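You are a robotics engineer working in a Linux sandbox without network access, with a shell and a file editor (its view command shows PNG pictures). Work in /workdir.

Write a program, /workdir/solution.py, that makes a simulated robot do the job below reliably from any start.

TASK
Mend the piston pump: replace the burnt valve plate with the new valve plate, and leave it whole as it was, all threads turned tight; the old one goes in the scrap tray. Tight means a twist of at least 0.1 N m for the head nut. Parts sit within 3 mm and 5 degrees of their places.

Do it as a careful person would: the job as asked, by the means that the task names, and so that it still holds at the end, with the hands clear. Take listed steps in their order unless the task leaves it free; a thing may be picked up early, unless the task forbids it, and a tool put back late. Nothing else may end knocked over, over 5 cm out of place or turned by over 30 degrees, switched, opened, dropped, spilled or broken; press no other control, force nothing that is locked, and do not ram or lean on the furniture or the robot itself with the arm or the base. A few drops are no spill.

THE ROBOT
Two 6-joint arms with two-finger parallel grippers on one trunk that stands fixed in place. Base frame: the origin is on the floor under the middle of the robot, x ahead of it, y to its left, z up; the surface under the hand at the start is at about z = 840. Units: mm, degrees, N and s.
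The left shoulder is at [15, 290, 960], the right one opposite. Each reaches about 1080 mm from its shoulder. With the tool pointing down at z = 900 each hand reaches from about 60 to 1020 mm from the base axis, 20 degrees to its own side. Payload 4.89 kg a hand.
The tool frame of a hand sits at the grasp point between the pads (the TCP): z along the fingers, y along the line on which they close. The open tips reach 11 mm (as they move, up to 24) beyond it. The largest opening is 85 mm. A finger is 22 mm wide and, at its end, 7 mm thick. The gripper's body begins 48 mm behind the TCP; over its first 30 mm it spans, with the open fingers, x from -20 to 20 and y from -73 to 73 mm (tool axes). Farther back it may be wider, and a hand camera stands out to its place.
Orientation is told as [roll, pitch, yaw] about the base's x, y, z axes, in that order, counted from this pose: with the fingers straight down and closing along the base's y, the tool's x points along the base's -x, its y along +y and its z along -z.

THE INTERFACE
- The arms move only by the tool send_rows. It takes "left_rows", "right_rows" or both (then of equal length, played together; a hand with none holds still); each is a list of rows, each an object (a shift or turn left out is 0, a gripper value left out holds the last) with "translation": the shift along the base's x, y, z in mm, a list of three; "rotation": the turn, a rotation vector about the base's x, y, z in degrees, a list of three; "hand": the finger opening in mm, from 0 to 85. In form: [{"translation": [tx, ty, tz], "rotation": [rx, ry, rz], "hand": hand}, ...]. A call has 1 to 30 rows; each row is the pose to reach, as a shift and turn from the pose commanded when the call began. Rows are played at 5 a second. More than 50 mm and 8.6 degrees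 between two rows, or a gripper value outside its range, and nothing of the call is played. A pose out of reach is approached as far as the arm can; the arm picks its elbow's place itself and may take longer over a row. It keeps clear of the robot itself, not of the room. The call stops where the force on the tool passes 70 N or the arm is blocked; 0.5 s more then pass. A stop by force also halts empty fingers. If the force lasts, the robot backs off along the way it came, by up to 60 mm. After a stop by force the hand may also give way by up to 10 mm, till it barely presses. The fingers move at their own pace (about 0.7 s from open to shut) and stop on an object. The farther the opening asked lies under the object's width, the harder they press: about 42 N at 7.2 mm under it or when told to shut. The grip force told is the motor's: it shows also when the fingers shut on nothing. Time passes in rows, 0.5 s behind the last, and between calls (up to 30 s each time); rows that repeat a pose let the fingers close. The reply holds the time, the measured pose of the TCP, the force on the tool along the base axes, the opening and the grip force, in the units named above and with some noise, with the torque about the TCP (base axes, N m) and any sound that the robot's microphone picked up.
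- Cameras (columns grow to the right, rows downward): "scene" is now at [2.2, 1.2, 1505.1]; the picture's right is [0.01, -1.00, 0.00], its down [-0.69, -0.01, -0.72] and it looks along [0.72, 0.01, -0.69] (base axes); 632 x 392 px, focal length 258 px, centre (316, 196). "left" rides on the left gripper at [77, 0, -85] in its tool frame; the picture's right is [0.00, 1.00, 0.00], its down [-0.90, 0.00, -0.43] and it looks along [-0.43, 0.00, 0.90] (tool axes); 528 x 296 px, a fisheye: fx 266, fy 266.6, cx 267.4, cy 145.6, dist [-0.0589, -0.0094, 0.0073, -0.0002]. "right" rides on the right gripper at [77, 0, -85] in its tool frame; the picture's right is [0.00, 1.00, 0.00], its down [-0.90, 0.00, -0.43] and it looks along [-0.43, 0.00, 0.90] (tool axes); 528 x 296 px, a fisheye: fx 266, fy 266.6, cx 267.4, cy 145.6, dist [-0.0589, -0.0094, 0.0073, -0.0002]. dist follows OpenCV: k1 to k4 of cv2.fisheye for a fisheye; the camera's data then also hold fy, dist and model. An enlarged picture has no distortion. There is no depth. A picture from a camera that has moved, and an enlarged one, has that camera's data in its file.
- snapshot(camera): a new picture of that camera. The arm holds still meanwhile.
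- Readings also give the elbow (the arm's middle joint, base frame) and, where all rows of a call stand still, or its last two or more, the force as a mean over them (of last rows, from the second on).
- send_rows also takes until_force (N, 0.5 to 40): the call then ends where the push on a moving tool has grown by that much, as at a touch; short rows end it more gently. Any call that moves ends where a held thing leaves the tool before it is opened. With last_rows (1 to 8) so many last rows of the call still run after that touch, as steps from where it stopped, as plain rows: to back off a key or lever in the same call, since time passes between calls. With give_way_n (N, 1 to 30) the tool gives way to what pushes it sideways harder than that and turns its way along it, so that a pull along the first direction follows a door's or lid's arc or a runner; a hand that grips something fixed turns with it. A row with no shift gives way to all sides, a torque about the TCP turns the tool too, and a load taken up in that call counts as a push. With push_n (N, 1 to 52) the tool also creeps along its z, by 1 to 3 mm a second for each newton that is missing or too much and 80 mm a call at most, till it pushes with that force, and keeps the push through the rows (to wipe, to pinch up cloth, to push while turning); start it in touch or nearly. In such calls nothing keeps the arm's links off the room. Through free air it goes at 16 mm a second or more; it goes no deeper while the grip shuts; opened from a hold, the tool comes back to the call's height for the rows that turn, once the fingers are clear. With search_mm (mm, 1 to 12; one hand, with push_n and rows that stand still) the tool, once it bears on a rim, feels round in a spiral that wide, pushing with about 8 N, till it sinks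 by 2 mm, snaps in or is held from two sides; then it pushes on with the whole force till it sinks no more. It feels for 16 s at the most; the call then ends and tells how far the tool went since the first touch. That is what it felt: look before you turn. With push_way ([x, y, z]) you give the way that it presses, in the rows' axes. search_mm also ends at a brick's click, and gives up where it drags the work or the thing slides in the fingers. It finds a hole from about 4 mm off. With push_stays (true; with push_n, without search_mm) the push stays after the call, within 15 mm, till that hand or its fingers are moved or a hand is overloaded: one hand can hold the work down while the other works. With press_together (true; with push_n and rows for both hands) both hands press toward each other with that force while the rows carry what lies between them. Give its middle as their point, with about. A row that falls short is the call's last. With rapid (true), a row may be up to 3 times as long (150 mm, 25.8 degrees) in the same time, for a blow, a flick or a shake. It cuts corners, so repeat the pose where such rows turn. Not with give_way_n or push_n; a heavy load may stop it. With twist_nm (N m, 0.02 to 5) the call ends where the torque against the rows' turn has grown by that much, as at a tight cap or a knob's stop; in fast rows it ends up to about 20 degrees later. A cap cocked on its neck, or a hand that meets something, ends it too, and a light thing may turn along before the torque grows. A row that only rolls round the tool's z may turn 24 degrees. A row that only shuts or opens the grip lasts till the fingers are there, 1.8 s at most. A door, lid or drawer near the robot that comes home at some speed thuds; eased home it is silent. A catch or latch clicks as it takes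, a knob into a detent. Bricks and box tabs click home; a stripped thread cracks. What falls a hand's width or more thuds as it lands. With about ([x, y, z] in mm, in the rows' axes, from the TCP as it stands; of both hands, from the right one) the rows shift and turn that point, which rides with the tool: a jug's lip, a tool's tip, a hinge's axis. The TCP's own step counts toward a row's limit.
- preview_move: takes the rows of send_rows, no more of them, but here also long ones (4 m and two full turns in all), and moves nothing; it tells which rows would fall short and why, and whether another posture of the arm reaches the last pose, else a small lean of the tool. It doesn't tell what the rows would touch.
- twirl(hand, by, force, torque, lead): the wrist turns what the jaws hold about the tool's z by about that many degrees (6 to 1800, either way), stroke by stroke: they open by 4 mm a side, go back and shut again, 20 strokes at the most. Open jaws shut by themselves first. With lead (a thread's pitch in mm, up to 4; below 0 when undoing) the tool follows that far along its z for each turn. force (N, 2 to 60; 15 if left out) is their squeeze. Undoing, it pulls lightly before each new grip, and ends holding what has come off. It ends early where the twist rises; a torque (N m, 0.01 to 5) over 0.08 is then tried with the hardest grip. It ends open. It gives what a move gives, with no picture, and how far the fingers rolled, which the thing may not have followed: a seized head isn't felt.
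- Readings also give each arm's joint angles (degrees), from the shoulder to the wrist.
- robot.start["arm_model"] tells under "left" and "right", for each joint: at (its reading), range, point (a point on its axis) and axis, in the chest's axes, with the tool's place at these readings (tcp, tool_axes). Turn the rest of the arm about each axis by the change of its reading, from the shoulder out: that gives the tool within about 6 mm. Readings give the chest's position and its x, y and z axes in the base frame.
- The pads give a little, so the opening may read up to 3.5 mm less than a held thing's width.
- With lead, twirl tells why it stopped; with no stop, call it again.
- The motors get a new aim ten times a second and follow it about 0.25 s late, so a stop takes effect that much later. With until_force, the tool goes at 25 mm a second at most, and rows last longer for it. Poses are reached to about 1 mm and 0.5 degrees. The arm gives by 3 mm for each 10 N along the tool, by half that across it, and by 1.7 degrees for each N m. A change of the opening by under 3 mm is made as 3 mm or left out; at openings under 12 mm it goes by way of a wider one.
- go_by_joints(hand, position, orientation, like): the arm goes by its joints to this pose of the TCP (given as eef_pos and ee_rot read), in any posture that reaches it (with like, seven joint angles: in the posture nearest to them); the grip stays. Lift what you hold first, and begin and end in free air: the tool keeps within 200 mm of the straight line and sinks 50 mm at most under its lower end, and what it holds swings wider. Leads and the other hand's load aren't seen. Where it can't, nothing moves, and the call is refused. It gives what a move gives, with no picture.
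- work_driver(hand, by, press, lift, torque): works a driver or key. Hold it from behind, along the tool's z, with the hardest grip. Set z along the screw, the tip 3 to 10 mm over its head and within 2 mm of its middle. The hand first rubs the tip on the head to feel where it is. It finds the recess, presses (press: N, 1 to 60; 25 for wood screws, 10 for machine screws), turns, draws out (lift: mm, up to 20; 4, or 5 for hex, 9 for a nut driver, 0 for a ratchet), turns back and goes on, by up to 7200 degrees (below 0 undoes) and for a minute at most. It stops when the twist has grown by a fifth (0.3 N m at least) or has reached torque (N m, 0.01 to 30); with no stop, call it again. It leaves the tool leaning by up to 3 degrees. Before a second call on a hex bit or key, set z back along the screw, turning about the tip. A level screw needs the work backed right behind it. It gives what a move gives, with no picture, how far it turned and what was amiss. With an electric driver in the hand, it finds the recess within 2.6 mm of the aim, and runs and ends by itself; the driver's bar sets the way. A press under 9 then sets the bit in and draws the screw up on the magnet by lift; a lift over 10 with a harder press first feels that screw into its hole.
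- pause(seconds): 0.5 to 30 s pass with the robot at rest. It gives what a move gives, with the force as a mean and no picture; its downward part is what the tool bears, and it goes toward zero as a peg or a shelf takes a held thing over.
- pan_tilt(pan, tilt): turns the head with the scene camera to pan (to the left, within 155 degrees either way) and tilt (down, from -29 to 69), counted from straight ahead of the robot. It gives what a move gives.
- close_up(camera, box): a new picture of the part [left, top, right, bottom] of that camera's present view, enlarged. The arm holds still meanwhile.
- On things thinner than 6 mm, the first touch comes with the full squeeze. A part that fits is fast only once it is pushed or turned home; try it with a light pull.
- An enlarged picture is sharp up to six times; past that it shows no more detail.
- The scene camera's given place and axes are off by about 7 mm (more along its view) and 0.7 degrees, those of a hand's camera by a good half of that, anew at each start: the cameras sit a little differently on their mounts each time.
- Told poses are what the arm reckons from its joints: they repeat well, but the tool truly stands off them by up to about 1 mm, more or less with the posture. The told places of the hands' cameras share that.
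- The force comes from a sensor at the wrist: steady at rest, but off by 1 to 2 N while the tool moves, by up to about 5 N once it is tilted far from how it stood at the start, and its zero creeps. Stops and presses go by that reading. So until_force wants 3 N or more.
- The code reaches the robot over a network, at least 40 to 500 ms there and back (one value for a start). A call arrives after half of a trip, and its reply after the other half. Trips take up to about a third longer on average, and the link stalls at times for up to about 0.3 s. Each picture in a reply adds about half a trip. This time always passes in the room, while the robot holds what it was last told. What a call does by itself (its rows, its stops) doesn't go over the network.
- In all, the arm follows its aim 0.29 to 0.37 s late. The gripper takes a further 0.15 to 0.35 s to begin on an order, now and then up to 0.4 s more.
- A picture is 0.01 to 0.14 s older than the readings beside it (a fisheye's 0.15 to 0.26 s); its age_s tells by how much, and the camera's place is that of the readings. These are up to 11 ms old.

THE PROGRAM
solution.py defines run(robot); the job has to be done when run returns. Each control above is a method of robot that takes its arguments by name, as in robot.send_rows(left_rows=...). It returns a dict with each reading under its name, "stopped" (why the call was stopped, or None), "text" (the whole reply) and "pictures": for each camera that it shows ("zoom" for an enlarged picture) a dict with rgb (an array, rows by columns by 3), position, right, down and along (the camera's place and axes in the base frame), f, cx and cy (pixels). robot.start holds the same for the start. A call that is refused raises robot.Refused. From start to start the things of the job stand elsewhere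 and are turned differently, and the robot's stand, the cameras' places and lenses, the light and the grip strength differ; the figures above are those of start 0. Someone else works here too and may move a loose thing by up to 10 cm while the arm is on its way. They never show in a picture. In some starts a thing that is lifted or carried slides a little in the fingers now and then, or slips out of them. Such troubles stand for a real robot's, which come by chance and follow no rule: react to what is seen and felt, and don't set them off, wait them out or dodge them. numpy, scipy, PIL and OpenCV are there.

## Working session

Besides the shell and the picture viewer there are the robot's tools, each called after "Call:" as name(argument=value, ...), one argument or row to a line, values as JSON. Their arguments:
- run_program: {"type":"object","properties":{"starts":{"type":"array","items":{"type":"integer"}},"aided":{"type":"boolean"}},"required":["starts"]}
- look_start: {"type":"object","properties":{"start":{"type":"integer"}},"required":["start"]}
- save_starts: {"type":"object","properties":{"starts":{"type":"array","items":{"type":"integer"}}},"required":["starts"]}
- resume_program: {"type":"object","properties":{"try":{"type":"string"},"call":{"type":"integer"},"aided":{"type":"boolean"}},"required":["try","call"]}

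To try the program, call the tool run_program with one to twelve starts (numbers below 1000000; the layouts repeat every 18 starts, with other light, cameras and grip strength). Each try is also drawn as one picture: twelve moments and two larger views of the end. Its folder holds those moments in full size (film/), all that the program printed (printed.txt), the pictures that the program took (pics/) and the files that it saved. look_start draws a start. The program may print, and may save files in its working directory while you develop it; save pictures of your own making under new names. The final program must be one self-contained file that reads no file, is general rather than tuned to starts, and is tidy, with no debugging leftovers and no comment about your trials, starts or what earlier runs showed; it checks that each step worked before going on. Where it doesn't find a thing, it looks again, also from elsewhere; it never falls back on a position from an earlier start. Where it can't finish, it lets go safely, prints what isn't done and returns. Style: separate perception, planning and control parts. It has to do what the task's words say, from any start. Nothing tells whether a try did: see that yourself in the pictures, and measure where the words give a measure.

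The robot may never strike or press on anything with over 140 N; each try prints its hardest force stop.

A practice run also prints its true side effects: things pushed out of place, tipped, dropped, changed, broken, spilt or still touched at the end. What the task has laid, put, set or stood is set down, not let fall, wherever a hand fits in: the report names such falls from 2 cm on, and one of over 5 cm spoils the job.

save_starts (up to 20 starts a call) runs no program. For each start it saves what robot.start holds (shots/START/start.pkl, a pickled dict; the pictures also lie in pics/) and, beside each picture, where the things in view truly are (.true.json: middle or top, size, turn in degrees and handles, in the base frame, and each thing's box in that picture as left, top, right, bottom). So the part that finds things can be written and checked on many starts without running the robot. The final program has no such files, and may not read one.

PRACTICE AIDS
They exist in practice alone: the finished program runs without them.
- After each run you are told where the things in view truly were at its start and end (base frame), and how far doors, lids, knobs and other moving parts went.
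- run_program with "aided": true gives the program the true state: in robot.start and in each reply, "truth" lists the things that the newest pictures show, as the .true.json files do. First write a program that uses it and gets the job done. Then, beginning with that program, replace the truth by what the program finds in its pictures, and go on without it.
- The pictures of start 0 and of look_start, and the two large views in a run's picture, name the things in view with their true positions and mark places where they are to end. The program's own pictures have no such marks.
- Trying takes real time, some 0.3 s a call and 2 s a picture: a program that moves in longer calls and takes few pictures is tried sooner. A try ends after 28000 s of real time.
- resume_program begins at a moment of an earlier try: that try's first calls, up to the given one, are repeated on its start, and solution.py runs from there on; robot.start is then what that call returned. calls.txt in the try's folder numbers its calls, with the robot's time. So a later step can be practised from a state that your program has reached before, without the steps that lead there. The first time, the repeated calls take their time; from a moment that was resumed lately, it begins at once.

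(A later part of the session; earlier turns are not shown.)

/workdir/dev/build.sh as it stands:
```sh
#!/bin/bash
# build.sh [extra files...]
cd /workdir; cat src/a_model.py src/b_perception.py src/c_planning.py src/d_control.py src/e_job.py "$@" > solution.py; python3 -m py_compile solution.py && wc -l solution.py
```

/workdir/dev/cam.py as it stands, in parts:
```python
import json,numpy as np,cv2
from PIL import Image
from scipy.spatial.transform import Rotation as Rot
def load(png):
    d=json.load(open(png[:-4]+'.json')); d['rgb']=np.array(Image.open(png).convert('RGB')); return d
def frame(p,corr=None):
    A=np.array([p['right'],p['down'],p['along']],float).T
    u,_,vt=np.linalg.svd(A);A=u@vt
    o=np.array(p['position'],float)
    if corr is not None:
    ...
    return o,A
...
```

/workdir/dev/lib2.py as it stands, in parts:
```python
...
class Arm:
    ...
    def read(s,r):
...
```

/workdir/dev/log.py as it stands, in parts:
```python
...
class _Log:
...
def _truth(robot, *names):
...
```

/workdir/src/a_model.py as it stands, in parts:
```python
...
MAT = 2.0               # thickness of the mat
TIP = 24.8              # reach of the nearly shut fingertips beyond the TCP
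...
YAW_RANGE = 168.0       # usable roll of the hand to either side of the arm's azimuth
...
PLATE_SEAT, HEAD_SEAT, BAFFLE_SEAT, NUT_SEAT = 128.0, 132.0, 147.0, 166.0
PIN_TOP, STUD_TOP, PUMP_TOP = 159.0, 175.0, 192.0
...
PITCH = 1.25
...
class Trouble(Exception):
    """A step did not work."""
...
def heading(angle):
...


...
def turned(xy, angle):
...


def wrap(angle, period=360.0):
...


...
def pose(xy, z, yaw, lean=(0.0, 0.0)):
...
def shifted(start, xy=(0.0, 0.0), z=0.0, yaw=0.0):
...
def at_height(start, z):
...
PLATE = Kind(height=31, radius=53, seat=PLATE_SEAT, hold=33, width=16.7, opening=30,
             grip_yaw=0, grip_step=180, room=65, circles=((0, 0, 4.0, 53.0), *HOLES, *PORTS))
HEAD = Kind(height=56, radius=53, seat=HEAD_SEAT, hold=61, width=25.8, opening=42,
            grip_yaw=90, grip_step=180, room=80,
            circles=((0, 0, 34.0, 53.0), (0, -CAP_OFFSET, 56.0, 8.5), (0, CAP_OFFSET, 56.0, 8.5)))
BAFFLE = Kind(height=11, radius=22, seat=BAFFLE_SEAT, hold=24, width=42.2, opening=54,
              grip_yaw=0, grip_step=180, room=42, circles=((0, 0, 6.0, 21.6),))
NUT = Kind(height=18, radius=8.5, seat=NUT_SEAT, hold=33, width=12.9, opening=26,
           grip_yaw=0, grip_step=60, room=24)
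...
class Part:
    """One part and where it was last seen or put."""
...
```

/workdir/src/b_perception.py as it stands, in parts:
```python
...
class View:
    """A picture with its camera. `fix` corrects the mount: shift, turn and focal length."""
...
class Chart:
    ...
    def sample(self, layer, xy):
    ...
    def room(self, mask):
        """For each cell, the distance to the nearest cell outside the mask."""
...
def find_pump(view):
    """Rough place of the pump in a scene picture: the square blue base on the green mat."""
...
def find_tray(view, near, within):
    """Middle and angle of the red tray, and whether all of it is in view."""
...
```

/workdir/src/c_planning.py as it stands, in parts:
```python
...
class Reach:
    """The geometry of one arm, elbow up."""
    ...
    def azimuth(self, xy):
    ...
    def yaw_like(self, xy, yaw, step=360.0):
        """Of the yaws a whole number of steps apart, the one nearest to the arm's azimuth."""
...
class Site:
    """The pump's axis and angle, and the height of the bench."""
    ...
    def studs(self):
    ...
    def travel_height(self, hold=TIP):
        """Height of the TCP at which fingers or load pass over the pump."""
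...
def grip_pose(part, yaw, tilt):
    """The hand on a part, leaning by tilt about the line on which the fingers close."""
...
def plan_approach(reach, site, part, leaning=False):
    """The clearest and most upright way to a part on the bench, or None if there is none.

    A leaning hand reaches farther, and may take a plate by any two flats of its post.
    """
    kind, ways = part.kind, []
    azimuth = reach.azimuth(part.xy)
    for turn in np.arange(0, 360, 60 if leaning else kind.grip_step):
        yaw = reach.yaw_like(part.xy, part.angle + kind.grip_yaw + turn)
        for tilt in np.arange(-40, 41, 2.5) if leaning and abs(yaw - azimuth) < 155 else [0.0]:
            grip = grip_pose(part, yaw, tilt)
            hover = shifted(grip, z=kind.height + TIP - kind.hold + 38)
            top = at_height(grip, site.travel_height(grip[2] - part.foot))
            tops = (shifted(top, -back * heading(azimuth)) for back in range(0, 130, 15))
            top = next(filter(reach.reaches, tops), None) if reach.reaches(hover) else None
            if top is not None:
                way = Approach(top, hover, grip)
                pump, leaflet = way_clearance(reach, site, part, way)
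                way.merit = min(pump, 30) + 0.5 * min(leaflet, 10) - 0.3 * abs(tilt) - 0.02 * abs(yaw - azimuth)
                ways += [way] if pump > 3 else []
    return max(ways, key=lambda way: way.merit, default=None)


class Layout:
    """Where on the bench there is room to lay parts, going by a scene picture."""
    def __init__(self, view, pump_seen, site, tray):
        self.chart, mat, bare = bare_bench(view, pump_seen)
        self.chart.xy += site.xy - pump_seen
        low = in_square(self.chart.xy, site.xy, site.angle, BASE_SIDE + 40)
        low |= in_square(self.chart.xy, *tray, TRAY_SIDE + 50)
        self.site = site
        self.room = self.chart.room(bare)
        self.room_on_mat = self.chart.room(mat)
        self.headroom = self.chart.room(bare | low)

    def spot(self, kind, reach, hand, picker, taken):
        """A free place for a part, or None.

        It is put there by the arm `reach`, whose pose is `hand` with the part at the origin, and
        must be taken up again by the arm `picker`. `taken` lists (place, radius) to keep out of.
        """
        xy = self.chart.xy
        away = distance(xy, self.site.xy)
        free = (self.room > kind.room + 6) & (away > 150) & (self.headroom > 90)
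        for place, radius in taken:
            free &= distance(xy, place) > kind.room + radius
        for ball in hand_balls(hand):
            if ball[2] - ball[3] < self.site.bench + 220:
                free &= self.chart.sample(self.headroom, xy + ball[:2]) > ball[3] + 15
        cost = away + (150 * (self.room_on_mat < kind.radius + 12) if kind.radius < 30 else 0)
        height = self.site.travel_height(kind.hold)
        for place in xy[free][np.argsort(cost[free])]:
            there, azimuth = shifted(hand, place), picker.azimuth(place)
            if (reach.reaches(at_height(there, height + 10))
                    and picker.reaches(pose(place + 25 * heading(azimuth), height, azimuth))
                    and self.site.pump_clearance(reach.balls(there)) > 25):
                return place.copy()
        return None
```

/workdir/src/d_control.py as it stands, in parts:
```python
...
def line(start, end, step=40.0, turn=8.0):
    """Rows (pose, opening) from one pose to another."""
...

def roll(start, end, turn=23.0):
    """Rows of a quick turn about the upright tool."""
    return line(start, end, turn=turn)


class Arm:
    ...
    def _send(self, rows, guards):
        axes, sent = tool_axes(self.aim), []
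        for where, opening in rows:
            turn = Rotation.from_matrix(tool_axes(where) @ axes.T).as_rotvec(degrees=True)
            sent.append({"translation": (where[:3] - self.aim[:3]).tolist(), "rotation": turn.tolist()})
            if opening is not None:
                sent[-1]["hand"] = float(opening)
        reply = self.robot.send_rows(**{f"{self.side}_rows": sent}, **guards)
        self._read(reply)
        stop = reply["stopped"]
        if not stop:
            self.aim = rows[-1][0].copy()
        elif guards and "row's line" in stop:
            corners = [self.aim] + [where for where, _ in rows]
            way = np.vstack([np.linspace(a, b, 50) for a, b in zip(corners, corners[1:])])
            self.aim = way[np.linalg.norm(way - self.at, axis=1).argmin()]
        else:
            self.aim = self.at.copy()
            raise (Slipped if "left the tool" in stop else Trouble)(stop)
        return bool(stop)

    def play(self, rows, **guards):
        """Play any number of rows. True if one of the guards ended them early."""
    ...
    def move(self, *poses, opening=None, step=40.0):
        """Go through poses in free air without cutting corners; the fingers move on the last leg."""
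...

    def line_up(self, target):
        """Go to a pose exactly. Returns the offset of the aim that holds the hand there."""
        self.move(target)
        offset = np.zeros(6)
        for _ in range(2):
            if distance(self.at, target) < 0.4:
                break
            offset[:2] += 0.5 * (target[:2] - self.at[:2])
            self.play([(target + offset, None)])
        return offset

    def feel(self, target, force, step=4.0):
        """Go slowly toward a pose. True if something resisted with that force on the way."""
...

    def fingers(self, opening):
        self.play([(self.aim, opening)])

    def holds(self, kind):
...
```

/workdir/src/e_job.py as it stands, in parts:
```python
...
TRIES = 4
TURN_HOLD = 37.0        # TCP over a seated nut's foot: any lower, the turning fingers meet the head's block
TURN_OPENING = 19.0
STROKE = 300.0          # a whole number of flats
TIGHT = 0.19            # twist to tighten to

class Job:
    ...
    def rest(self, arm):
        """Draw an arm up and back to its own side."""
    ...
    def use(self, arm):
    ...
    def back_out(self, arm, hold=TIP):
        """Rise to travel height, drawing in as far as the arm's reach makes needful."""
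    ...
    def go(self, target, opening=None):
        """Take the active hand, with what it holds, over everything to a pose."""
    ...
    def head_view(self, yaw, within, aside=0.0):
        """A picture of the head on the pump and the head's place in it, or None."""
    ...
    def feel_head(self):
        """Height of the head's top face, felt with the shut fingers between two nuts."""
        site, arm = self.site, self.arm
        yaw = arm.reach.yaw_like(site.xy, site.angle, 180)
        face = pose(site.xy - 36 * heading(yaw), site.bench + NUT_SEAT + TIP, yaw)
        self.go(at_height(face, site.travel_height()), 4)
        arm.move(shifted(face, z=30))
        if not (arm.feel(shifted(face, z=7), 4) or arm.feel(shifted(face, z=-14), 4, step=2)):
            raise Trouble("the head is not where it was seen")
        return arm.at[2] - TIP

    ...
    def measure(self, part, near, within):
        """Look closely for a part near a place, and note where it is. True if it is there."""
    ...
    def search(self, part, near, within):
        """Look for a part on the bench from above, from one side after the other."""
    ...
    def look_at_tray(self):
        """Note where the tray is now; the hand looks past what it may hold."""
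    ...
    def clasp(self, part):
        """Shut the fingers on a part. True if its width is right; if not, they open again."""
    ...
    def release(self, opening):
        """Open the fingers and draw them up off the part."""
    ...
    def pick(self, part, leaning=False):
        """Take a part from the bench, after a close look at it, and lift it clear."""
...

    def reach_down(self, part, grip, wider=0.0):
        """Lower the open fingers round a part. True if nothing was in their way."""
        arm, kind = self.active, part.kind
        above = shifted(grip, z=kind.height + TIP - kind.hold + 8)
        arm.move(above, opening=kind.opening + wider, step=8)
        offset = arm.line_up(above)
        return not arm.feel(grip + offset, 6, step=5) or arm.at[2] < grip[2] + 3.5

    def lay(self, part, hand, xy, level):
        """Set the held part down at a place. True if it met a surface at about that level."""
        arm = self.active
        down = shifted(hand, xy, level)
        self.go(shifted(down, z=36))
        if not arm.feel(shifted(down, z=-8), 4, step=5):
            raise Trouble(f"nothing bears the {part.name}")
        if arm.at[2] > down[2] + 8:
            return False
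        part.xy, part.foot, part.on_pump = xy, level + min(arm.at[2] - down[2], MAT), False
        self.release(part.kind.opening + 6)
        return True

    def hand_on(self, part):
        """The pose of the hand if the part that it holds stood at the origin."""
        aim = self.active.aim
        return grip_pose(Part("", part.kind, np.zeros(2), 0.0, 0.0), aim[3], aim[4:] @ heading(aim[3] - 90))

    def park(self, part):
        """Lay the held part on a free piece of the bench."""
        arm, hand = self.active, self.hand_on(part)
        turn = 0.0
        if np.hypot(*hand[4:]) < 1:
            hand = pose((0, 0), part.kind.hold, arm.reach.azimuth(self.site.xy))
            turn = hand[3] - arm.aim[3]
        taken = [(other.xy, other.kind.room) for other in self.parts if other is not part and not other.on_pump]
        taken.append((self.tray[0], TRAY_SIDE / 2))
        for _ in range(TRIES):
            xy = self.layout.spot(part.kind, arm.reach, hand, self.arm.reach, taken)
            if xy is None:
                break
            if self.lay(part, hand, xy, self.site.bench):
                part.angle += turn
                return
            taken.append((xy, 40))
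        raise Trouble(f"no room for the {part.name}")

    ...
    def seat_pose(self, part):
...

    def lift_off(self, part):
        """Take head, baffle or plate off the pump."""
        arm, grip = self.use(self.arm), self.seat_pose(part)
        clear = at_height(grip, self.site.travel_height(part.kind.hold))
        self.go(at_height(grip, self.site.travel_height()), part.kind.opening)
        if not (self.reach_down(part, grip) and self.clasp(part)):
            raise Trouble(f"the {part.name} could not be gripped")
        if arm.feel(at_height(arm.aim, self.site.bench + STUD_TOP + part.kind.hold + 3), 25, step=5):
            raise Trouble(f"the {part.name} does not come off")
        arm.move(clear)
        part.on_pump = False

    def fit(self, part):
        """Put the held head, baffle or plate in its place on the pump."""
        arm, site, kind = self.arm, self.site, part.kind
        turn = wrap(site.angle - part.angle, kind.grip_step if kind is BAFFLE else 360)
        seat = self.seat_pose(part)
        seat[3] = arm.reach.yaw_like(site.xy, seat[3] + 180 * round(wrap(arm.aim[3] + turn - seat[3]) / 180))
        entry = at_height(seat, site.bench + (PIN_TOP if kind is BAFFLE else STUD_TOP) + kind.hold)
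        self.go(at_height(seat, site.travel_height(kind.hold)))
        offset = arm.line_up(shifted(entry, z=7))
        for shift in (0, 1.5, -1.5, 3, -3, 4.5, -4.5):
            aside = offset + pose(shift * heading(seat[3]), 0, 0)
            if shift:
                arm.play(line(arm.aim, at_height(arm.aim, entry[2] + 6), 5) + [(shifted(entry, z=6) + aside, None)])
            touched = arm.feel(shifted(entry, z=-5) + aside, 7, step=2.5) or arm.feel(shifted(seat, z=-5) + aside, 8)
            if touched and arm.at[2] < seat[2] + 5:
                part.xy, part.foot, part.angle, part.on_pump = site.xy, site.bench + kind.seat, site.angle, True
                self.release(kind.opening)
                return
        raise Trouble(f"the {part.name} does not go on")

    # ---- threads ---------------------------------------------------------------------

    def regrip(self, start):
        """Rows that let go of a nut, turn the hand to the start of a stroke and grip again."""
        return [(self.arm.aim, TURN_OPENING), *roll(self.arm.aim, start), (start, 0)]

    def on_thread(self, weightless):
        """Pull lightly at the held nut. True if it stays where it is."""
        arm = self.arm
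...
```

```bash
cd /workdir; cat runs/018_start12/printed.txt | cut -c1-250 | tail -n +8
```

```text
    measure_disc [[706.33, -85.0], 972.0, 55] -> [725.93, -99.59, -0.04] 0.0s
6 13.8 r move<travel<go 10 [749.0, -140.5, 1089.5] [-0.1, 0.1, -118.2] F [0.4, 0.7, 0.0] Tz 0.02 w 85.1 0   real 13
7 close_up close_up<head_view<measure_pump {'camera': 'right', 'box': [119, 1, 313, 195]} real 14
    measure_disc [[725.93, -99.59], 972.0, 18] -> [725.78, -101.39, -0.49] 0.0s
8 16.5 r move<travel<go 7 [729.2, -147.1, 1088.3] [0.0, -0.1, -28.3] F [0.7, -0.3, -0.1] Tz 0.01 w 85.1 0   real 16
9 close_up close_up<head_view<measure_pump {'camera': 'right', 'box': [219, 1, 414, 196]} real 17
    measure_disc [[725.93, -99.59], 972.0, 18] -> [726.26, -101.03, 0.38] 0.0s
10 18.4 r move<travel<go 3 [766.7, -75.8, 1088.9] [-0.1, -0.1, -28.3] F [0.2, -0.1, -0.1] Tz 0.01 w 85.1 0   real 18
11 close_up close_up<head_view<measure_pump {'camera': 'right', 'box': [118, 2, 312, 196]} real 19
    measure_disc [[725.93, -99.59], 972.0, 18] -> [726.42, -99.58, 0.12] 0.0s
12 21.1 r move<travel<go 7 [773.6, -96.2, 1089.1] [0.0, -0.2, 61.8] F [0.5, 0.0, 0.3] Tz 0.0 w 85.1 0   real 21
13 close_up close_up<head_view<measure_pump {'camera': 'right', 'box': [220, 1, 414, 195]} real 22
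    measure_disc [[725.93, -99.59], 972.0, 18] -> [726.06, -99.48, -0.12] 0.0s
14 24.2 r move<travel<go 9 [685.0, -123.6, 1089.0] [-0.1, -0.1, 151.7] F [0.1, 0.2, -0.2] Tz 0.01 w 85.1 0   real 24
15 close_up close_up<head_view<measure_pump {'camera': 'right', 'box': [118, 2, 312, 196]} real 25
    measure_disc [[725.93, -99.59], 972.0, 18] -> [723.82, -101.0, 0.04] 0.0s
16 26.1 r move<travel<go 3 [722.5, -52.0, 1088.8] [0.1, -0.1, 151.7] F [0.2, -0.2, -0.2] Tz -0.01 w 85.1 0   real 27
17 close_up close_up<head_view<measure_pump {'camera': 'right', 'box': [219, 0, 414, 195]} real 27
    measure_disc [[725.93, -99.59], 972.0, 18] -> [724.58, -99.72, -0.04] 0.0s
    calibrate [972.0] -> [[-1.21, 1.01, -3.01, 0.57, 0.25, -0.2, 0.0], [725.17, -100.26, 0.14], 0.18] 0.3s
18 30.5 r move<travel<go 11 [689.0, -100.3, 1069.2] [-0.2, 0.1, 0.2] F [0.4, 0.3, -0.2] Tz 0.0 w 3.0 0   real 31
19 31.6 r move<feel_head<measure_pump 1 [689.0, -100.4, 1060.3] [-0.2, 0.1, 0.2] F [0.2, 0.1, 0.5] Tz 0.02 w 3.0 0   real 32
20 33.7 r feel<feel_head<measure_pump 6 [689.7, -100.4, 1038.2] [0.3, 0.1, 0.2] F [-0.3, -0.3, -0.4] Tz 0.01 w 3.0 0   real 33
21 35.6 r feel<feel_head<measure_pump 11 [689.4, -100.5, 1030.5] [0.3, 0.1, 0.2] F [0.1, -0.2, 0.7] Tz 0.03 w 3.0 0 TOUCH  real 42
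    calibrate [971.7] -> [[-1.21, 0.87, -2.71, 0.57, 0.24, -0.2, 0.0], [725.17, -100.26, 0.15], 0.19] 0.2s
SITE Site(xy=array([ 725.17492244, -100.25873947]), angle=np.float64(0.15345909693324639), bench=np.float64(839.7)) (array([549.17490209, -30.25873947]), 90.0)
      T ['pad head', [725.0, -100.0, 1000.0], 180.0, 0, [972.0, 1028.0]]
22 38.5 r move<travel<go 9 [793.3, -82.0, 1079.1] [0.2, 0.2, 15.3] F [0.5, -0.2, -0.4] Tz 0.01 w 85.1 0   real 54
23 snapshot snapshot<search {'camera': 'right'} real 55
24 close_up close_up<measure<search {'camera': 'right', 'box': [220, 172, 313, 265]} real 56
    measure_disc [[981.67, -28.26], 841.7, 12, 0.0] -> [982.92, -27.71, 117.94] 0.1s
      T ['valve plate', [985.0, -28.0, 857.0], -62.0, 0, [842.0, 873.0]]
      T ['burnt valve plate', [725.0, -100.0, 983.0], 180.0, 0, [968.0, 999.0]]
25 45.2 r move<travel<rest 24 [360.5, -480.2, 1289.4] [0.3, 0.0, -37.1] F [0.0, 0.1, -0.1] Tz 0.0 w 85.1 0   real 61
26 50.5 l move<travel<go 22 [706.8, -91.1, 1088.7] [0.1, 0.0, -28.8] F [-0.6, -0.3, -0.5] Tz -0.02 w 85.1 0   real 65
27 close_up close_up<head_view<ready_camera {'camera': 'left', 'box': [174, 59, 359, 244]} real 66
    measure_disc [[725.17, -100.26], 971.7, 18] -> [722.42, -101.25, -1.26] 0.0s
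    calibrate [971.7, [725.17, -100.26, 0.15]] -> [[1.9, 3.42, 7.5, 0.76, 0.06, -0.15, 0.0], [725.17, -100.26, 0.15], 0.12] 0.0s
28 54.0 l move<travel<go 11 [932.3, 0.2, 1077.6] [0.1, -37.5, -62.4] F [1.2, -0.5, -1.5] Tz -0.07 w 85.1 0   real 68
29 55.7 l move<pick<bring_near 4 [975.5, -14.5, 935.6] [-0.1, -37.4, -61.9] F [0.8, -0.9, -1.3] Tz 0.01 w 85.1 0   real 69
30 close_up close_up<measure<pick {'camera': 'left', 'box': [138, 0, 387, 249]} real 71
    measure_disc [[982.92, -27.71], 841.7, 14, 117.94] -> [985.19, -28.06, 117.59] 0.1s
31 58.4 l move<reach_down<pick 4 [979.0, -14.8, 905.9] [0.0, -37.4, -62.3] F [1.0, -0.9, -1.4] Tz 0.0 w 42.2 0   real 73
32 59.5 l move<line_up<reach_down 1 [979.0, -14.8, 905.9] [0.0, -37.4, -62.3] F [1.0, -0.9, -1.7] Tz -0.02 w 42.2 0   real 73
33 60.6 l line_up<reach_down<pick 1 [977.9, -14.6, 906.0] [0.0, -37.4, -62.3] F [1.2, -1.1, -1.5] Tz -0.03 w 42.2 0   real 74
34 62.9 l feel<reach_down<pick 7 [977.7, -14.6, 875.3] [0.0, -37.4, -62.3] F [1.1, -0.9, -1.6] Tz -0.04 w 42.2 0   real 76
35 64.6 l fingers<clasp<pick 1 [977.6, -14.5, 875.4] [0.0, -37.4, -62.3] F [2.4, -0.9, -1.5] Tz -0.05 w 16.7 24   real 79
36 66.1 l move<pick<bring_near 3 [978.4, -14.8, 900.0] [0.0, -37.3, -62.3] F [1.3, -0.8, -5.0] Tz -0.05 w 16.7 23   real 82
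37 68.3 l move<pick<bring_near 7 [932.9, -0.4, 1076.2] [0.0, -37.3, -62.3] F [1.3, -0.8, -4.7] Tz -0.05 w 16.7 23   real 85
38 72.7 l move<travel<go 17 [583.3, -156.6, 908.8] [0.0, -37.6, -62.3] F [1.1, -1.3, -4.7] Tz -0.01 w 16.7 24   real 91
39 75.5 l feel<lay<park 9 [583.7, -156.5, 875.1] [0.0, -37.6, -62.3] F [1.3, -1.2, -3.9] Tz -0.03 w 16.7 24 TOUCH  real 95
40 77.6 l release<lay<park 4 [583.5, -156.5, 910.1] [0.0, -37.6, -62.3] F [1.0, -0.8, -2.7] Tz -0.03 w 36.9 0   real 97
41 79.2 l move<back_out<rest 4 [583.5, -156.6, 1068.5] [0.0, -37.5, -62.3] F [0.9, -0.8, -2.7] Tz -0.03 w 36.9 0   real 98
42 84.3 l move<travel<rest 21 [359.9, 479.8, 1289.5] [-0.2, 0.1, 37.0] F [-0.1, -0.2, -0.3] Tz 0.01 w 36.9 0   real 101
43 89.6 r move<travel<go 22 [758.5, -71.5, 1068.9] [0.0, 0.2, -119.9] F [0.2, 0.1, -0.2] Tz 0.01 w 19.4 0   real 106
44 90.7 r move<line_up<undo 1 [758.7, -71.7, 1056.1] [0.2, -0.1, -120.0] F [-0.1, 0.2, 0.3] Tz 0.02 w 19.4 0   real 107
45 92.4 r feel<undo 4 [758.6, -71.8, 1042.5] [0.2, -0.1, -120.0] F [0.2, 0.1, 0.3] Tz 0.02 w 19.4 0   real 109
46 94.1 r fingers<clasp<undo 1 [758.7, -71.8, 1042.6] [0.2, -0.1, -119.6] F [0.2, -0.4, 0.5] Tz -0.07 w 12.9 23   real 113
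47 97.8 r undo 14 [758.8, -72.1, 1043.8] [0.0, 0.2, 171.9] F [0.2, 0.4, -6.7] Tz 0.0 w 12.9 24   real 124
48 105.8 r undo 30 [759.2, -72.3, 1043.7] [0.1, -0.1, 150.5] F [0.0, 0.3, 0.8] Tz -0.01 w 12.9 24   real 137
49 107.1 r undo 2 [759.3, -72.1, 1043.8] [0.1, -0.1, 171.7] F [0.6, 0.4, -7.4] Tz 0.01 w 12.9 24   real 140
50 115.4 r undo 30 [759.1, -72.3, 1043.5] [-0.1, 0.2, 150.2] F [1.0, 0.8, 0.4] Tz -0.01 w 12.9 24   real 152
51 116.7 r undo 2 [759.2, -72.2, 1043.6] [0.0, 0.2, 171.6] F [-0.3, 0.1, -10.1] Tz 0.0 w 12.9 24   real 154
52 125.0 r undo 30 [759.0, -72.3, 1043.5] [-0.1, 0.2, 150.4] F [0.5, 0.6, 0.3] Tz -0.01 w 12.9 24   real 163
53 126.3 r undo 2 [759.1, -72.2, 1043.6] [-0.1, 0.1, 172.0] F [0.3, -0.1, -9.6] Tz 0.0 w 12.9 24   real 166
54 134.6 r undo 30 [759.1, -72.3, 1043.6] [0.1, 0.1, 150.4] F [0.9, 0.5, 0.1] Tz -0.02 w 12.9 23   real 176
55 135.8 r undo 2 [759.2, -72.1, 1043.7] [0.1, 0.0, 171.7] F [-0.1, 0.2, -7.0] Tz -0.01 w 12.9 24   real 177
56 144.4 r undo 30 [759.1, -72.3, 1043.5] [-0.1, 0.2, 150.4] F [0.7, 0.8, 0.2] Tz 0.0 w 12.9 24   real 187
57 145.7 r undo 2 [759.2, -72.2, 1043.6] [0.0, 0.1, 171.7] F [-0.1, 0.6, -9.9] Tz -0.01 w 12.9 24   real 189
58 153.5 r undo 30 [758.9, -72.2, 1043.6] [0.0, 0.2, 150.5] F [0.3, 0.1, 0.1] Tz -0.01 w 12.9 24   real 197
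59 154.8 r undo 2 [759.0, -72.1, 1043.7] [0.0, 0.1, 171.7] F [-0.3, 0.1, -9.5] Tz -0.02 w 12.9 24   real 200
60 162.9 r undo 30 [758.6, -72.0, 1043.2] [0.1, 0.1, 150.2] F [0.7, 0.8, 0.1] Tz 0.0 w 12.9 23   real 210
61 164.2 r undo 2 [758.5, -71.8, 1047.0] [0.1, 0.2, 171.8] F [0.9, 0.3, 0.0] Tz 0.0 w 12.9 24   real 212
62 165.7 r feel<undo 3 [758.6, -71.9, 1054.1] [0.1, 0.1, 171.7] F [0.3, 0.4, 0.1] Tz 0.0 w 12.9 24   real 213
63 171.8 r move<travel<go 26 [549.8, -250.1, 908.6] [0.0, 0.0, 15.7] F [0.7, 0.3, 0.9] Tz 0.02 w 12.9 24   real 222
64 174.5 r feel<lay<park 9 [550.4, -250.2, 869.4] [0.0, 0.0, 15.2] F [0.8, 0.3, 1.6] Tz 0.01 w 12.9 24 TOUCH  real 226
65 176.4 r release<lay<park 3 [550.3, -250.2, 891.4] [0.0, 0.0, 15.2] F [-0.2, 0.1, -0.5] Tz 0.0 w 32.3 0   real 227
66 180.6 r move<travel<go 13 [550.6, -250.2, 1076.3] [0.0, 0.0, -36.4] F [0.3, 0.0, -0.4] Tz 0.0 w 85.1 0   real 230
67 182.3 r move<pick 4 [550.0, -249.9, 916.9] [0.0, 0.1, -36.4] F [0.8, 0.4, 0.1] Tz 0.0 w 85.1 0   real 231
68 close_up close_up<measure<pick {'camera': 'right', 'box': [222, 103, 312, 193]} real 232
    find_nuts [[550.17, -250.26], 836.4, 14] -> [[551.9, -250.9]] 0.0s
    measure_nut [[551.9, -250.9], 836.4] -> [552.68, -251.01, 17.62] 0.1s
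69 185.0 r move<reach_down<pick 4 [553.2, -250.9, 887.2] [-0.1, 0.2, -42.0] F [0.3, 0.4, 0.2] Tz 0.02 w 26.2 0   real 234
70 186.1 r move<line_up<reach_down 1 [553.2, -250.8, 887.2] [-0.1, 0.2, -42.5] F [0.4, 0.4, 0.2] Tz 0.02 w 26.2 0   real 234
71 187.2 r line_up<reach_down<pick 1 [552.5, -251.8, 887.3] [-0.1, 0.1, -42.5] F [1.1, 0.9, -0.1] Tz 0.01 w 26.2 0   real 235
72 188.3 r line_up<reach_down<pick 1 [552.5, -251.7, 887.2] [-0.1, 0.2, -42.5] F [1.0, 0.9, 0.0] Tz 0.02 w 26.2 0   real 236
73 190.0 r feel<reach_down<pick 4 [552.3, -251.0, 869.4] [-0.1, 0.2, -42.5] F [0.4, 0.2, -0.1] Tz 0.01 w 26.2 0   real 237
74 191.4 r fingers<clasp<pick 1 [552.3, -251.0, 869.5] [0.2, -0.2, -42.5] F [0.5, 0.3, 0.1] Tz 0.01 w 13.3 24   real 238
75 192.9 r move<pick 3 [553.0, -251.0, 894.1] [0.2, -0.2, -42.5] F [0.0, 0.4, -0.1] Tz -0.02 w 13.3 24   real 241
76 195.2 r move<pick 7 [549.8, -250.9, 1077.0] [0.0, 0.1, -42.5] F [0.2, 0.0, -0.2] Tz 0.0 w 12.9 24   real 245
      T ['head nut', [697.0, -134.0, 1015.0], 180.0, 0, [1006.0, 1024.0]]
      T ['head nut', [753.0, -134.0, 1015.0], 180.0, 0, [1006.0, 1024.0]]
      T ['head nut', [550.0, -251.0, 1057.0], -102.0, 1, [1048.0, 1066.0]]
      T ['head nut', [691.0, -72.0, 1015.0], 180.0, 0, [1006.0, 1024.0]]
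77 202.1 r move<travel<go 30 [579.4, -224.8, 1076.5] [-0.1, 0.0, 166.5] F [0.5, 0.5, -0.5] Tz 0.0 w 12.9 24   real 257
78 204.2 r move<travel<go 6 [758.3, -71.5, 1076.9] [-0.1, 0.0, 166.5] F [-0.3, 0.2, -0.3] Tz 0.0 w 12.9 24   real 260
79 205.3 r move<line_up<screw_on 1 [758.2, -72.0, 1054.6] [-0.1, 0.0, 166.5] F [0.3, 0.3, -0.1] Tz 0.01 w 12.9 24   real 262
80 206.4 r line_up<screw_on 1 [759.5, -72.0, 1054.3] [-0.1, 0.0, 167.0] F [0.0, 0.0, -0.2] Tz 0.01 w 12.9 24   real 263
81 207.5 r line_up<screw_on 1 [759.5, -72.0, 1054.4] [-0.1, 0.0, 167.0] F [0.0, 0.2, 0.2] Tz 0.02 w 12.9 24   real 265
82 209.7 r feel<screw_on 7 [757.2, -71.5, 1042.0] [0.1, -0.7, 167.0] F [-3.7, -0.3, -1.8] Tz 0.01 w 12.9 23 TOUCH  real 268
83 213.6 r screw_on 15 [757.6, -73.1, 1040.8] [0.0, -0.4, -133.2] F [-3.4, -1.5, 0.5] Tz 0.02 w 12.9 24   real 275
84 214.7 r on_thread<screw_on 1 [757.7, -73.0, 1040.8] [0.0, -0.5, -133.3] F [-6.1, -2.5, -6.7] Tz 0.02 w 12.9 24   real 277
85 215.8 r screw_on 1 [757.7, -73.0, 1040.8] [0.1, -0.5, -133.3] F [-6.3, -2.6, -1.1] Tz 0.0 w 12.9 23   real 279
86 221.5 r tighten<screw_on 16 [759.3, -72.0, 1044.1] [0.0, -0.2, 166.6] F [-0.5, -1.0, -0.2] Tz 0.02 w 12.9 24   real 286
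87 225.6 r tighten<screw_on 14 [759.1, -71.6, 1043.0] [-0.2, 0.1, -133.3] F [0.8, 2.7, -0.1] Tz 0.02 w 12.9 24   real 295
88 231.1 r tighten<screw_on 16 [758.9, -71.9, 1044.7] [0.2, -0.2, 166.7] F [0.3, -0.7, -0.2] Tz 0.02 w 12.9 24   real 301
89 235.6 r tighten<screw_on 14 [758.9, -71.8, 1043.9] [-0.1, 0.0, -133.1] F [0.4, 0.8, -0.6] Tz 0.02 w 12.9 24   real 310
90 240.8 r tighten<screw_on 16 [758.7, -71.7, 1044.8] [0.1, -0.1, 166.8] F [-0.2, -1.7, 0.1] Tz 0.01 w 12.9 24   real 315
91 245.7 r tighten<screw_on 14 [758.5, -71.9, 1043.7] [-0.1, -0.2, -133.2] F [-0.3, 0.1, 0.5] Tz 0.02 w 12.9 24   real 324
92 251.0 r tighten<screw_on 16 [758.9, -71.9, 1044.2] [0.1, -0.3, 166.6] F [0.1, -0.6, -0.1] Tz 0.01 w 12.9 24   real 329
93 255.9 r tighten<screw_on 14 [758.7, -71.7, 1043.2] [-0.1, 0.0, -133.1] F [0.5, 0.6, -0.1] Tz 0.03 w 12.9 24   real 337
94 261.2 r tighten<screw_on 16 [758.8, -72.2, 1044.4] [0.1, -0.2, 166.9] F [0.0, 1.2, -0.3] Tz 0.02 w 12.9 24   real 342
95 268.1 r tighten<screw_on 30 [758.9, -72.0, 1043.5] [-0.2, 0.0, -133.1] F [0.7, 0.3, 0.3] Tz 0.02 w 12.9 24   real 357
96 273.6 r tighten<screw_on 16 [759.3, -72.0, 1044.4] [0.0, -0.2, 166.7] F [0.7, 0.3, -0.1] Tz 0.02 w 12.9 24   real 364
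97 280.4 r tighten<screw_on 30 [759.0, -71.4, 1043.5] [0.1, -0.1, -133.2] F [1.0, 3.0, -0.1] Tz 0.03 w 12.9 24   real 381
98 285.7 r tighten<screw_on 16 [758.8, -72.0, 1045.1] [0.2, -0.2, 166.7] F [0.7, -1.4, -0.4] Tz 0.01 w 12.9 24   real 387
99 288.1 r tighten<screw_on 30 [758.6, -72.2, 1045.0] [0.2, -0.2, 104.0] F [-0.1, 0.7, -0.3] Tz -0.13 w 13.3 23 stopped in row 8 (right hand): the torque grew by the amount asked; the commanded pose is now the measured one  real 393
TROUBLE stopped in row 8 (right hand): the torque grew by the amount asked; the commanded pose is now the measured one
```

```bash
cd /workdir; cat > dev/ed.py <<'E'
def sub(f,a,b):
    f='/workdir/src/'+f if not f.startswith('dev') else '/workdir/'+f
    s=open(f).read();assert s.count(a)==1,(f,a,s.count(a));open(f,'w').write(s.replace(a,b))
def cut(f,a,b,new):
    f='/workdir/src/'+f
    s=open(f).read();i=s.index(a);j=s.index(b,i) if b else len(s);open(f,'w').write(s[:i]+new+s[j:])
E
python3 - <<'E'
import sys;sys.path.insert(0,'dev')
from ed import *
D='d_control.py';J='e_job.py';C='c_planning.py'
sub(D,'turn=23.0','turn=23.5')
cut(D,'        elif guards and "row','        return bool(stop)','''        elif "until_force" in guards and "row's line" in stop:
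            corners = [self.aim] + [where for where, _ in rows]
            way = np.vstack([np.linspace(a, b, 50) for a, b in zip(corners, corners[1:])])
            self.aim = way[np.linalg.norm(way - self.at, axis=1).argmin()]
        else:
            self.aim = self.at.copy()
            if not ("twist_nm" in guards and "torque grew" in stop):
                raise (Slipped if "left the tool" in stop else Trouble)(stop)
''')
cut(D,'    def line_up','    def fingers','''    def feel(self, *poses, force, step=5.0, opening=None):
        """Go slowly through poses. True if something resisted with that force on the way."""
        rows = [row for a, b in zip((self.aim, *poses), poses) for row in line(a, b, step)]
        return self.play([(rows[0][0], opening), *rows[1:]], until_force=force)

''')
sub(C,'''        yaw = reach.yaw_like(part.xy, part.angle + kind.grip_yaw + turn)
''','''        yaw = reach.yaw_like(part.xy, part.angle + kind.grip_yaw + turn)
        on_pump = wrap(site.angle + kind.grip_yaw + turn - reach.azimuth(site.xy))
        if not leaning and abs(on_pump) > YAW_RANGE:
            continue
''')
sub(C,'''        self.room_on_mat = self.chart.room(mat)
''','''        mat = cv2.morphologyEx(mat.astype(np.uint8), cv2.MORPH_OPEN, np.ones((3, 3))) > 0
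        self.on_mat, self.off_mat = self.chart.room(mat | low), self.chart.room(~mat)
''')
sub(C,'''    def spot(self, kind''','''    def level(self, xy):
        """Height of the surface at a place."""
        on_mat, off_mat = (self.chart.sample(layer, np.array([xy]))[0] for layer in (self.on_mat, self.off_mat))
        return self.site.bench + MAT * (on_mat > 0 and off_mat < 60)

    def spot(self, kind''')
sub(C,'''(self.headroom > 90)
''','''(self.headroom > 90)
        free &= np.maximum(self.on_mat, self.off_mat) > kind.radius + 14
''')
sub(C,'''        cost = away + (150 * (self.room_on_mat < kind.radius + 12) if kind.radius < 30 else 0)
''','''        cost = away + 150 * ((self.on_mat > 0) != (kind is BAFFLE))     # brass shows best on the mat
''')
sub(J,'''        if not (arm.feel(shifted(face, z=7), 4) or arm.feel(shifted(face, z=-14), 4, step=2)):''','''        if not (arm.feel(shifted(face, z=7), force=4) or arm.feel(shifted(face, z=-14), force=4, step=2)):''')
sub(J,"TIGHT = 0.19 ","FREE_TURNS = 5.85       # a nut runs freely for this many turns before it seats\nTIGHT = 0.19 ")
cut(J,'    def reach_down','    def hand_on','''    def reach_down(self, part, grip, wider=0.0):
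        """Lower the open fingers round a part. True if nothing was in their way."""
        arm, kind = self.active, part.kind
        above = shifted(grip, z=kind.height + TIP - kind.hold + 10)
        return not arm.feel(above, grip, force=6, opening=kind.opening + wider) or arm.at[2] < grip[2] + 3.5

    def lay(self, part, hand, xy, level):
        """Set the held part down at a place. True if it met a surface at about that level."""
        arm = self.active
        down = shifted(hand, xy, level)
        self.go(shifted(down, z=36))
        if not arm.feel(shifted(down, z=-12), force=4):
            raise Trouble(f"nothing bears the {part.name}")
        if arm.at[2] > down[2] + 12:
            return False
        part.xy, part.foot = xy, level
        self.release(part.kind.opening + 6)
        return True

''')
sub(J,"self.lay(part, hand, xy, self.site.bench):","self.lay(part, hand, xy, self.layout.level(xy)):")
cut(J,'    def lift_off',None,'''    def lift_off(self, part):
        """Take head, baffle or plate off the pump."""
        arm, grip = self.use(self.arm), self.seat_pose(part)
        self.go(at_height(grip, self.site.travel_height()), part.kind.opening)
        if not (self.reach_down(part, grip) and self.clasp(part)):
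            raise Trouble(f"the {part.name} could not be gripped")
        if arm.feel(at_height(arm.aim, self.site.bench + STUD_TOP + part.kind.hold + 3), force=25):
            raise Trouble(f"the {part.name} does not come off")
        part.on_pump = False

    def fit(self, part):
        """Put the held head, baffle or plate in its place on the pump, feeling for it along the fingers."""
        arm, site, kind = self.arm, self.site, part.kind
        seat = self.seat_pose(part)
        half_turns = round((arm.aim[3] + site.angle - part.angle - seat[3]) / 180)
        seat[3] = arm.reach.yaw_like(site.xy, seat[3] + 180 * half_turns)
        entry = at_height(seat, site.bench + (PIN_TOP if kind is BAFFLE else STUD_TOP) + kind.hold)
        self.go(shifted(entry, z=18))
        for shift in SHIFTS:
            aside = shift * heading(seat[3])
            if shift:
                arm.move(at_height(arm.aim, max(entry[2], arm.aim[2]) + 5), step=5)
            touched = (arm.feel(shifted(entry, aside, arm.aim[2] - entry[2]), shifted(entry, aside, -6), force=7, step=3)
                       or arm.feel(shifted(seat, aside, -8), force=8))
            if touched and arm.at[2] < seat[2] + 6:
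                part.xy, part.foot, part.angle, part.on_pump = site.xy, site.bench + kind.seat, site.angle, True
                self.release(kind.opening)
                return
        raise Trouble(f"the {part.name} does not go on")

    # ---- threads ---------------------------------------------------------------------

    def turn_pose(self, nut, turn):
        """The hand on a nut on its stud, rolled by `turn` from the middle of its range."""
        return pose(nut.xy, self.site.bench + NUT_SEAT + TURN_HOLD, self.arm.reach.azimuth(nut.xy) + turn)

    def check_nut(self):
        if not self.arm.holds(NUT):
            raise Trouble("the fingers have lost the nut")

    def undo(self, nut):
        """Unscrew a nut and lift it off its stud. A light pull after each stroke tells when it is free."""
        arm = self.use(self.arm)
        start = self.turn_pose(nut, 155 - STROKE)
        end = shifted(start, z=PITCH * STROKE / 360, yaw=STROKE)
        pulled = shifted(end, z=3.5)
        first = shifted(start, yaw=wrap(nut.angle - start[3] - 15, 60) + 15)
        self.go(shifted(first, z=24), TURN_OPENING)
        unloaded = arm.push
        if arm.feel(first, force=6) or not self.clasp(nut):
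            raise Trouble("a head nut could not be gripped")
        rows = roll(arm.aim, end)
        for _ in range(14):
            arm.play(rows + [(pulled, None)])
            self.check_nut()
            nut.angle = end[3]
            if arm.push > unloaded - 3 and not arm.feel(shifted(pulled, z=7), force=5, step=3):
                nut.on_pump = False
                return
            rows = [(end, None), (end, TURN_OPENING), *roll(end, start), (start, 0), *roll(start, end)]
        raise Trouble("a head nut does not come off")

    def start_thread(self, nut, stud):
        """Press the held nut lightly on a stud and turn it until a pull no longer lifts it."""
        arm, site = self.arm, self.site
        entry = pose(stud, site.bench + STUD_TOP + NUT.hold, arm.reach.azimuth(stud) + STROKE / 2)
        self.go(shifted(entry, z=14))
        unloaded = arm.push
        for shift in SHIFTS[:5]:
            aside = shift * heading(entry[3])
            if not arm.feel(shifted(entry, aside, arm.aim[2] - entry[2]), shifted(entry, aside, -8), force=4, step=3):
                raise Trouble("the nut misses its stud")
            pressed = shifted(arm.aim, z=-1.2)
            end = shifted(pressed, -2 * aside * 0, -PITCH * STROKE / 360, -STROKE)
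            arm.play([(pressed, None), *roll(pressed, end), (shifted(end, z=4.5), None)])
            if arm.push < unloaded - 3:
                nut.xy, nut.foot, nut.angle, nut.on_pump = stud, site.bench + NUT_SEAT, end[3], True
                arm.play([(shifted(end, z=1), None)])
                return
            arm.move(shifted(arm.aim, z=5), shifted(arm.aim, z=5, yaw=STROKE))
        raise Trouble("the nut does not take on its thread")

    def run_down(self, nut):
        """Turn a started nut down, stroke by stroke, until it is tight."""
        arm, turned_by = self.arm, STROKE
        top = shifted(self.turn_pose(nut, STROKE / 2), z=0.5)
        end = shifted(top, z=-PITCH * STROKE / 360, yaw=-STROKE)
        for _ in range(14):
            start = shifted(top, yaw=wrap(arm.aim[3] - top[3] + 20, 60) - 20)
            arm.play([(arm.aim, TURN_OPENING), *roll(arm.aim, start), (start, None)])
            slack = arm.twist
            arm.fingers(0)
            self.check_nut()
            pace = 23.5 if turned_by + STROKE < 360 * FREE_TURNS else 6
            met = arm.play(roll(start, end, pace), twist_nm=0.06)
            turned_by += start[3] - arm.aim[3]
            nut.angle = arm.aim[3]
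            if met and self.tighten(slack, end[3] - 12) and turned_by > 360 * (FREE_TURNS - 1):
                return
        raise Trouble("a head nut does not get tight")

    def tighten(self, slack, limit):
        """Turn on in small steps. True once the twist is reached; False if it does not build up."""
        arm = self.arm
        for step in range(14):
            if arm.aim[3] < limit or (step > 4 and arm.twist - slack < 0.05):
                break
            arm.play([(shifted(arm.aim, yaw=-2.5), None)] * 3)
            if arm.twist - slack > TIGHT:
                return True
        return False

    def screw_on(self, nut, stud):
        self.start_thread(nut, stud)
        self.run_down(nut)
        self.release(TURN_OPENING)

    # ---- the whole -------------------------------------------------------------------

    def take(self, part):
        if not part.on_pump:
            self.pick(part)
        elif part.kind is NUT:
            self.undo(part)
        else:
            self.lift_off(part)

    def let_go(self):
        """Leave a held part on the pump if it sits there, or else lay it on the bench."""
        part = self.held
        if part and part.on_pump:
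            self.release(TURN_OPENING if part.kind is NUT else part.kind.opening)
        elif part:
            self.park(part)

    def find_again(self, part):
        """Look where a part that has slipped out of the fingers has come to lie."""
        arm = self.active
        self.held, below = None, arm.at[:2]
        self.back_out(arm)
        if not part.on_pump:
            part.xy, part.foot = below, self.layout.level(below)
            self.search(part, below, 250)

    def carry(self, part, put, take=None):
        """Take a part and put it somewhere, starting over after a slip or a step that failed."""
        for tries_left in range(TRIES - 1, -1, -1):
            try:
                (take or self.take)(part)
                put(part)
                return
            except Slipped:
                print(f"The {part.name} slipped out of the fingers.")
                self.find_again(part)
            except Trouble as trouble:
                if not tries_left:
                    raise
                print(f"Trying again: {trouble}.")
                self.let_go()
                self.back_out(self.active)
        raise Trouble(f"the {part.name} keeps slipping")

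    def steps(self):
        """The job as (what, how); the parts are known once the first step is done."""
        yield "find the pump", self.survey
        site = self.site

        def mounted(name, kind, xy=site.xy):
            return Part(name, kind, xy, site.bench + kind.seat, site.angle, on_pump=True)

        nuts = [mounted("head nut", NUT, stud) for stud in site.studs()]
        head, baffle, burnt = mounted("head", HEAD), mounted("oil baffle", BAFFLE), mounted("burnt valve plate", PLATE)
        new = Part("new valve plate", PLATE, site.xy, site.bench + MAT, 0.0)
        self.parts = [*nuts, head, baffle, burnt, new]
        yield "find the new valve plate", lambda: self.search(new, site.xy, 400)
        yield "lay it ready", lambda: self.carry(new, self.park, lambda part: self.pick(part, leaning=True))
        for part in (*nuts, head, baffle):
            yield f"take off the {part.name}", lambda: self.carry(part, self.park)
        yield "scrap the burnt valve plate", lambda: self.carry(burnt, self.scrap)
        for part in (new, baffle, head):
            yield f"fit the {part.name}", lambda: self.carry(part, self.fit)
        for nut, stud in zip(nuts, site.studs()):
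            yield "screw on a head nut", lambda: self.carry(nut, lambda part: self.screw_on(part, stud))


''')
sub(J,"end = shifted(pressed, -2 * aside * 0, -PITCH * STROKE / 360, -STROKE)","end = shifted(pressed, z=-PITCH * STROKE / 360, yaw=-STROKE)")
sub(J,"TURN_OPENING = 19.0\n","TURN_OPENING = 19.0\nSHIFTS = (0, 1.5, -1.5, 3, -3, 4.5, -4.5)       # where a part may have slid to, along the fingers\n")
E
cat > dev/test2.py <<'E'
def run(robot):
    robot=_Log(robot)
    job=Job(robot)
    try:
        for what,how in job.steps():
            print('==',what);how()
            if job.parts and 'find' not in what: _truth(robot,'valve','oil','pad','nut')
        job.look_at_tray();print(job.measure(job.parts[6],job.tray[0],25))
        job.head_view(job.arm.reach.azimuth(job.site.xy),18)
        job.rest(job.arm)
    except Trouble as e:
        print('TROUBLE',e)
E
dev/build.sh dev/log.py dev/test2.py
cat > dev/t6.py <<'E'
import sys,glob,pickle;sys.path.insert(0,'dev')
from cam import load
from PIL import Image
exec(''.join(open(f'src/{n}.py').read() for n in ('a_model','b_perception','c_planning')))
st=pickle.load(open('shots/0/start.pkl','rb'))
R={s:Reach(s,st) for s in ('left','right')}
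ims=[]
for s in range(18):
    p=load(f'shots/{s}/pics/000_scene.png');v=View(p)
    if s==13: C=np.array([795,230.]);a=45
    else: C=np.array([725.,0 if s in (1,2,10,11,14,17) else -100]);a=0
    if s==8: C[0]=775
    seen=find_pump(v);tr=find_tray(v,seen,300);site=Site(C,a,840);tray=(tr[0]+C-seen,tr[1])
    L=Layout(v,seen,site,tray);arm=R['left' if C[1]>-50 else 'right']
    taken=[(tray[0],75)];im=L.chart.rgb.astype(np.uint8).copy();out=[]
    for k in (PLATE,NUT,NUT,NUT,NUT,HEAD,BAFFLE):
        hand=pose((0,0),k.hold,arm.azimuth(C));r=arm
        if k is PLATE: r=R['left'];hand=grip_pose(Part('',k,np.zeros(2),0,0),a-50,30)
        xy=L.spot(k,r,hand,arm,taken)
        if xy is None: out.append(None);continue
        taken.append((xy,k.room));out.append((*turned(xy-C,-a).round().astype(int).tolist(),int(L.level(xy)-840)))
        cv2.circle(im,tuple(((xy-L.chart.xy[0,0])/5).astype(int).tolist()),int(k.radius/5),(255,0,255),1)
    print(s,out);ims.append(cv2.resize(im[::-1][70:220,10:170],None,fx=2,fy=2))
Image.fromarray(np.vstack([np.hstack(ims[i:i+6]) for i in (0,6,12)])).save('pics/a.png')
E
python3 dev/t6.py
```

```text
1272 solution.py
0 [(-190, -190, 0), (-255, -125, 0), (-130, -75, 2), (-160, -35, 2), (-280, -170, 0), (-200, -335, 0), (-285, -240, 0)]
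1 [(-190, -185, 0), (-130, -75, 2), (-150, -25, 2), (-270, -145, 0), (-280, -195, 0), (-380, -160, 0), (-255, -270, 0)]
2 [(-175, -175, 0), (-260, -145, 0), (-130, -75, 2), (-150, -30, 2), (-265, -195, 0), (-370, -170, 0), (-240, -260, 0)]
3 [(-135, -170, 0), (-215, -125, 0), (-225, -175, 0), (-130, -260, 0), (-265, -120, 0), (-235, -280, 0), (-140, -55, 2)]
4 [(-130, -175, 0), (-210, -130, 0), (-220, -180, 0), (-260, -130, 0), (-130, -75, 2), (-145, -320, 0), (-190, -45, 2)]
5 [(-190, -185, 0), (-260, -125, 0), (-145, -40, 2), (-280, -170, 0), (-185, -275, 0), (0, -350, 0), (-210, -55, 2)]
6 [(-230, -230, 0), (-210, -130, 0), (-260, -130, 0), (-130, -75, 2), (-160, -35, 2), (-370, -180, 0), (-225, -340, 0)]
7 [(-165, -170, 0), (-245, -125, 0), (-130, -75, 2), (-155, -260, 0), (-150, -30, 2), (-305, -210, 0), (-210, -60, 2)]
8 [(-250, -235, 0), (-210, -125, 0), (-260, -125, 0), (-130, -75, 2), (-150, -30, 2), (-385, -180, 0), (-215, -55, 2)]
9 [(-150, -170, 0), (-230, -125, 0), (-240, -175, 0), (-130, -75, 2), (-150, -30, 2), (-170, -315, 0), (-210, -60, 2)]
10 [(-115, -165, 0), (-195, -120, 0), (-205, -170, 0), (-245, -130, 0), (-185, -220, 0), (-290, -230, 0), (-145, -40, 2)]
11 [(-240, -230, 0), (-210, -125, 0), (-145, -40, 2), (-280, -150, 0), (-175, -80, 2), (-385, -165, 0), (-335, -280, 0)]
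12 [(-260, -260, 0), (-115, -125, 0), (-130, -75, 2), (-160, -35, 2), (-205, -335, 0), (-160, -430, 0), (-355, -185, 0)]
13 [None, (-159, -53, 2), (177, 113, 2), (-209, -53, 2), None, None, None]
14 [(-210, -215, 0), (-145, -40, 2), (-265, -145, 0), (-180, -75, 2), (-295, -185, 0), (-400, -165, 0), (-310, -255, 0)]
15 [(-185, -190, 0), (-250, -125, 0), (-140, -55, 2), (-275, -170, 0), (-190, -280, 0), (10, -365, 0), (-210, -65, 2)]
16 [(-125, -175, 0), (-205, -130, 0), (-215, -180, 0), (-255, -130, 0), (-125, -265, 0), (-230, -285, 0), (-140, -55, 2)]
17 [(-370, -240, 0), (-130, -75, 2), (-150, -25, 2), (-290, -300, 0), (-340, -325, 0), None, None]
```

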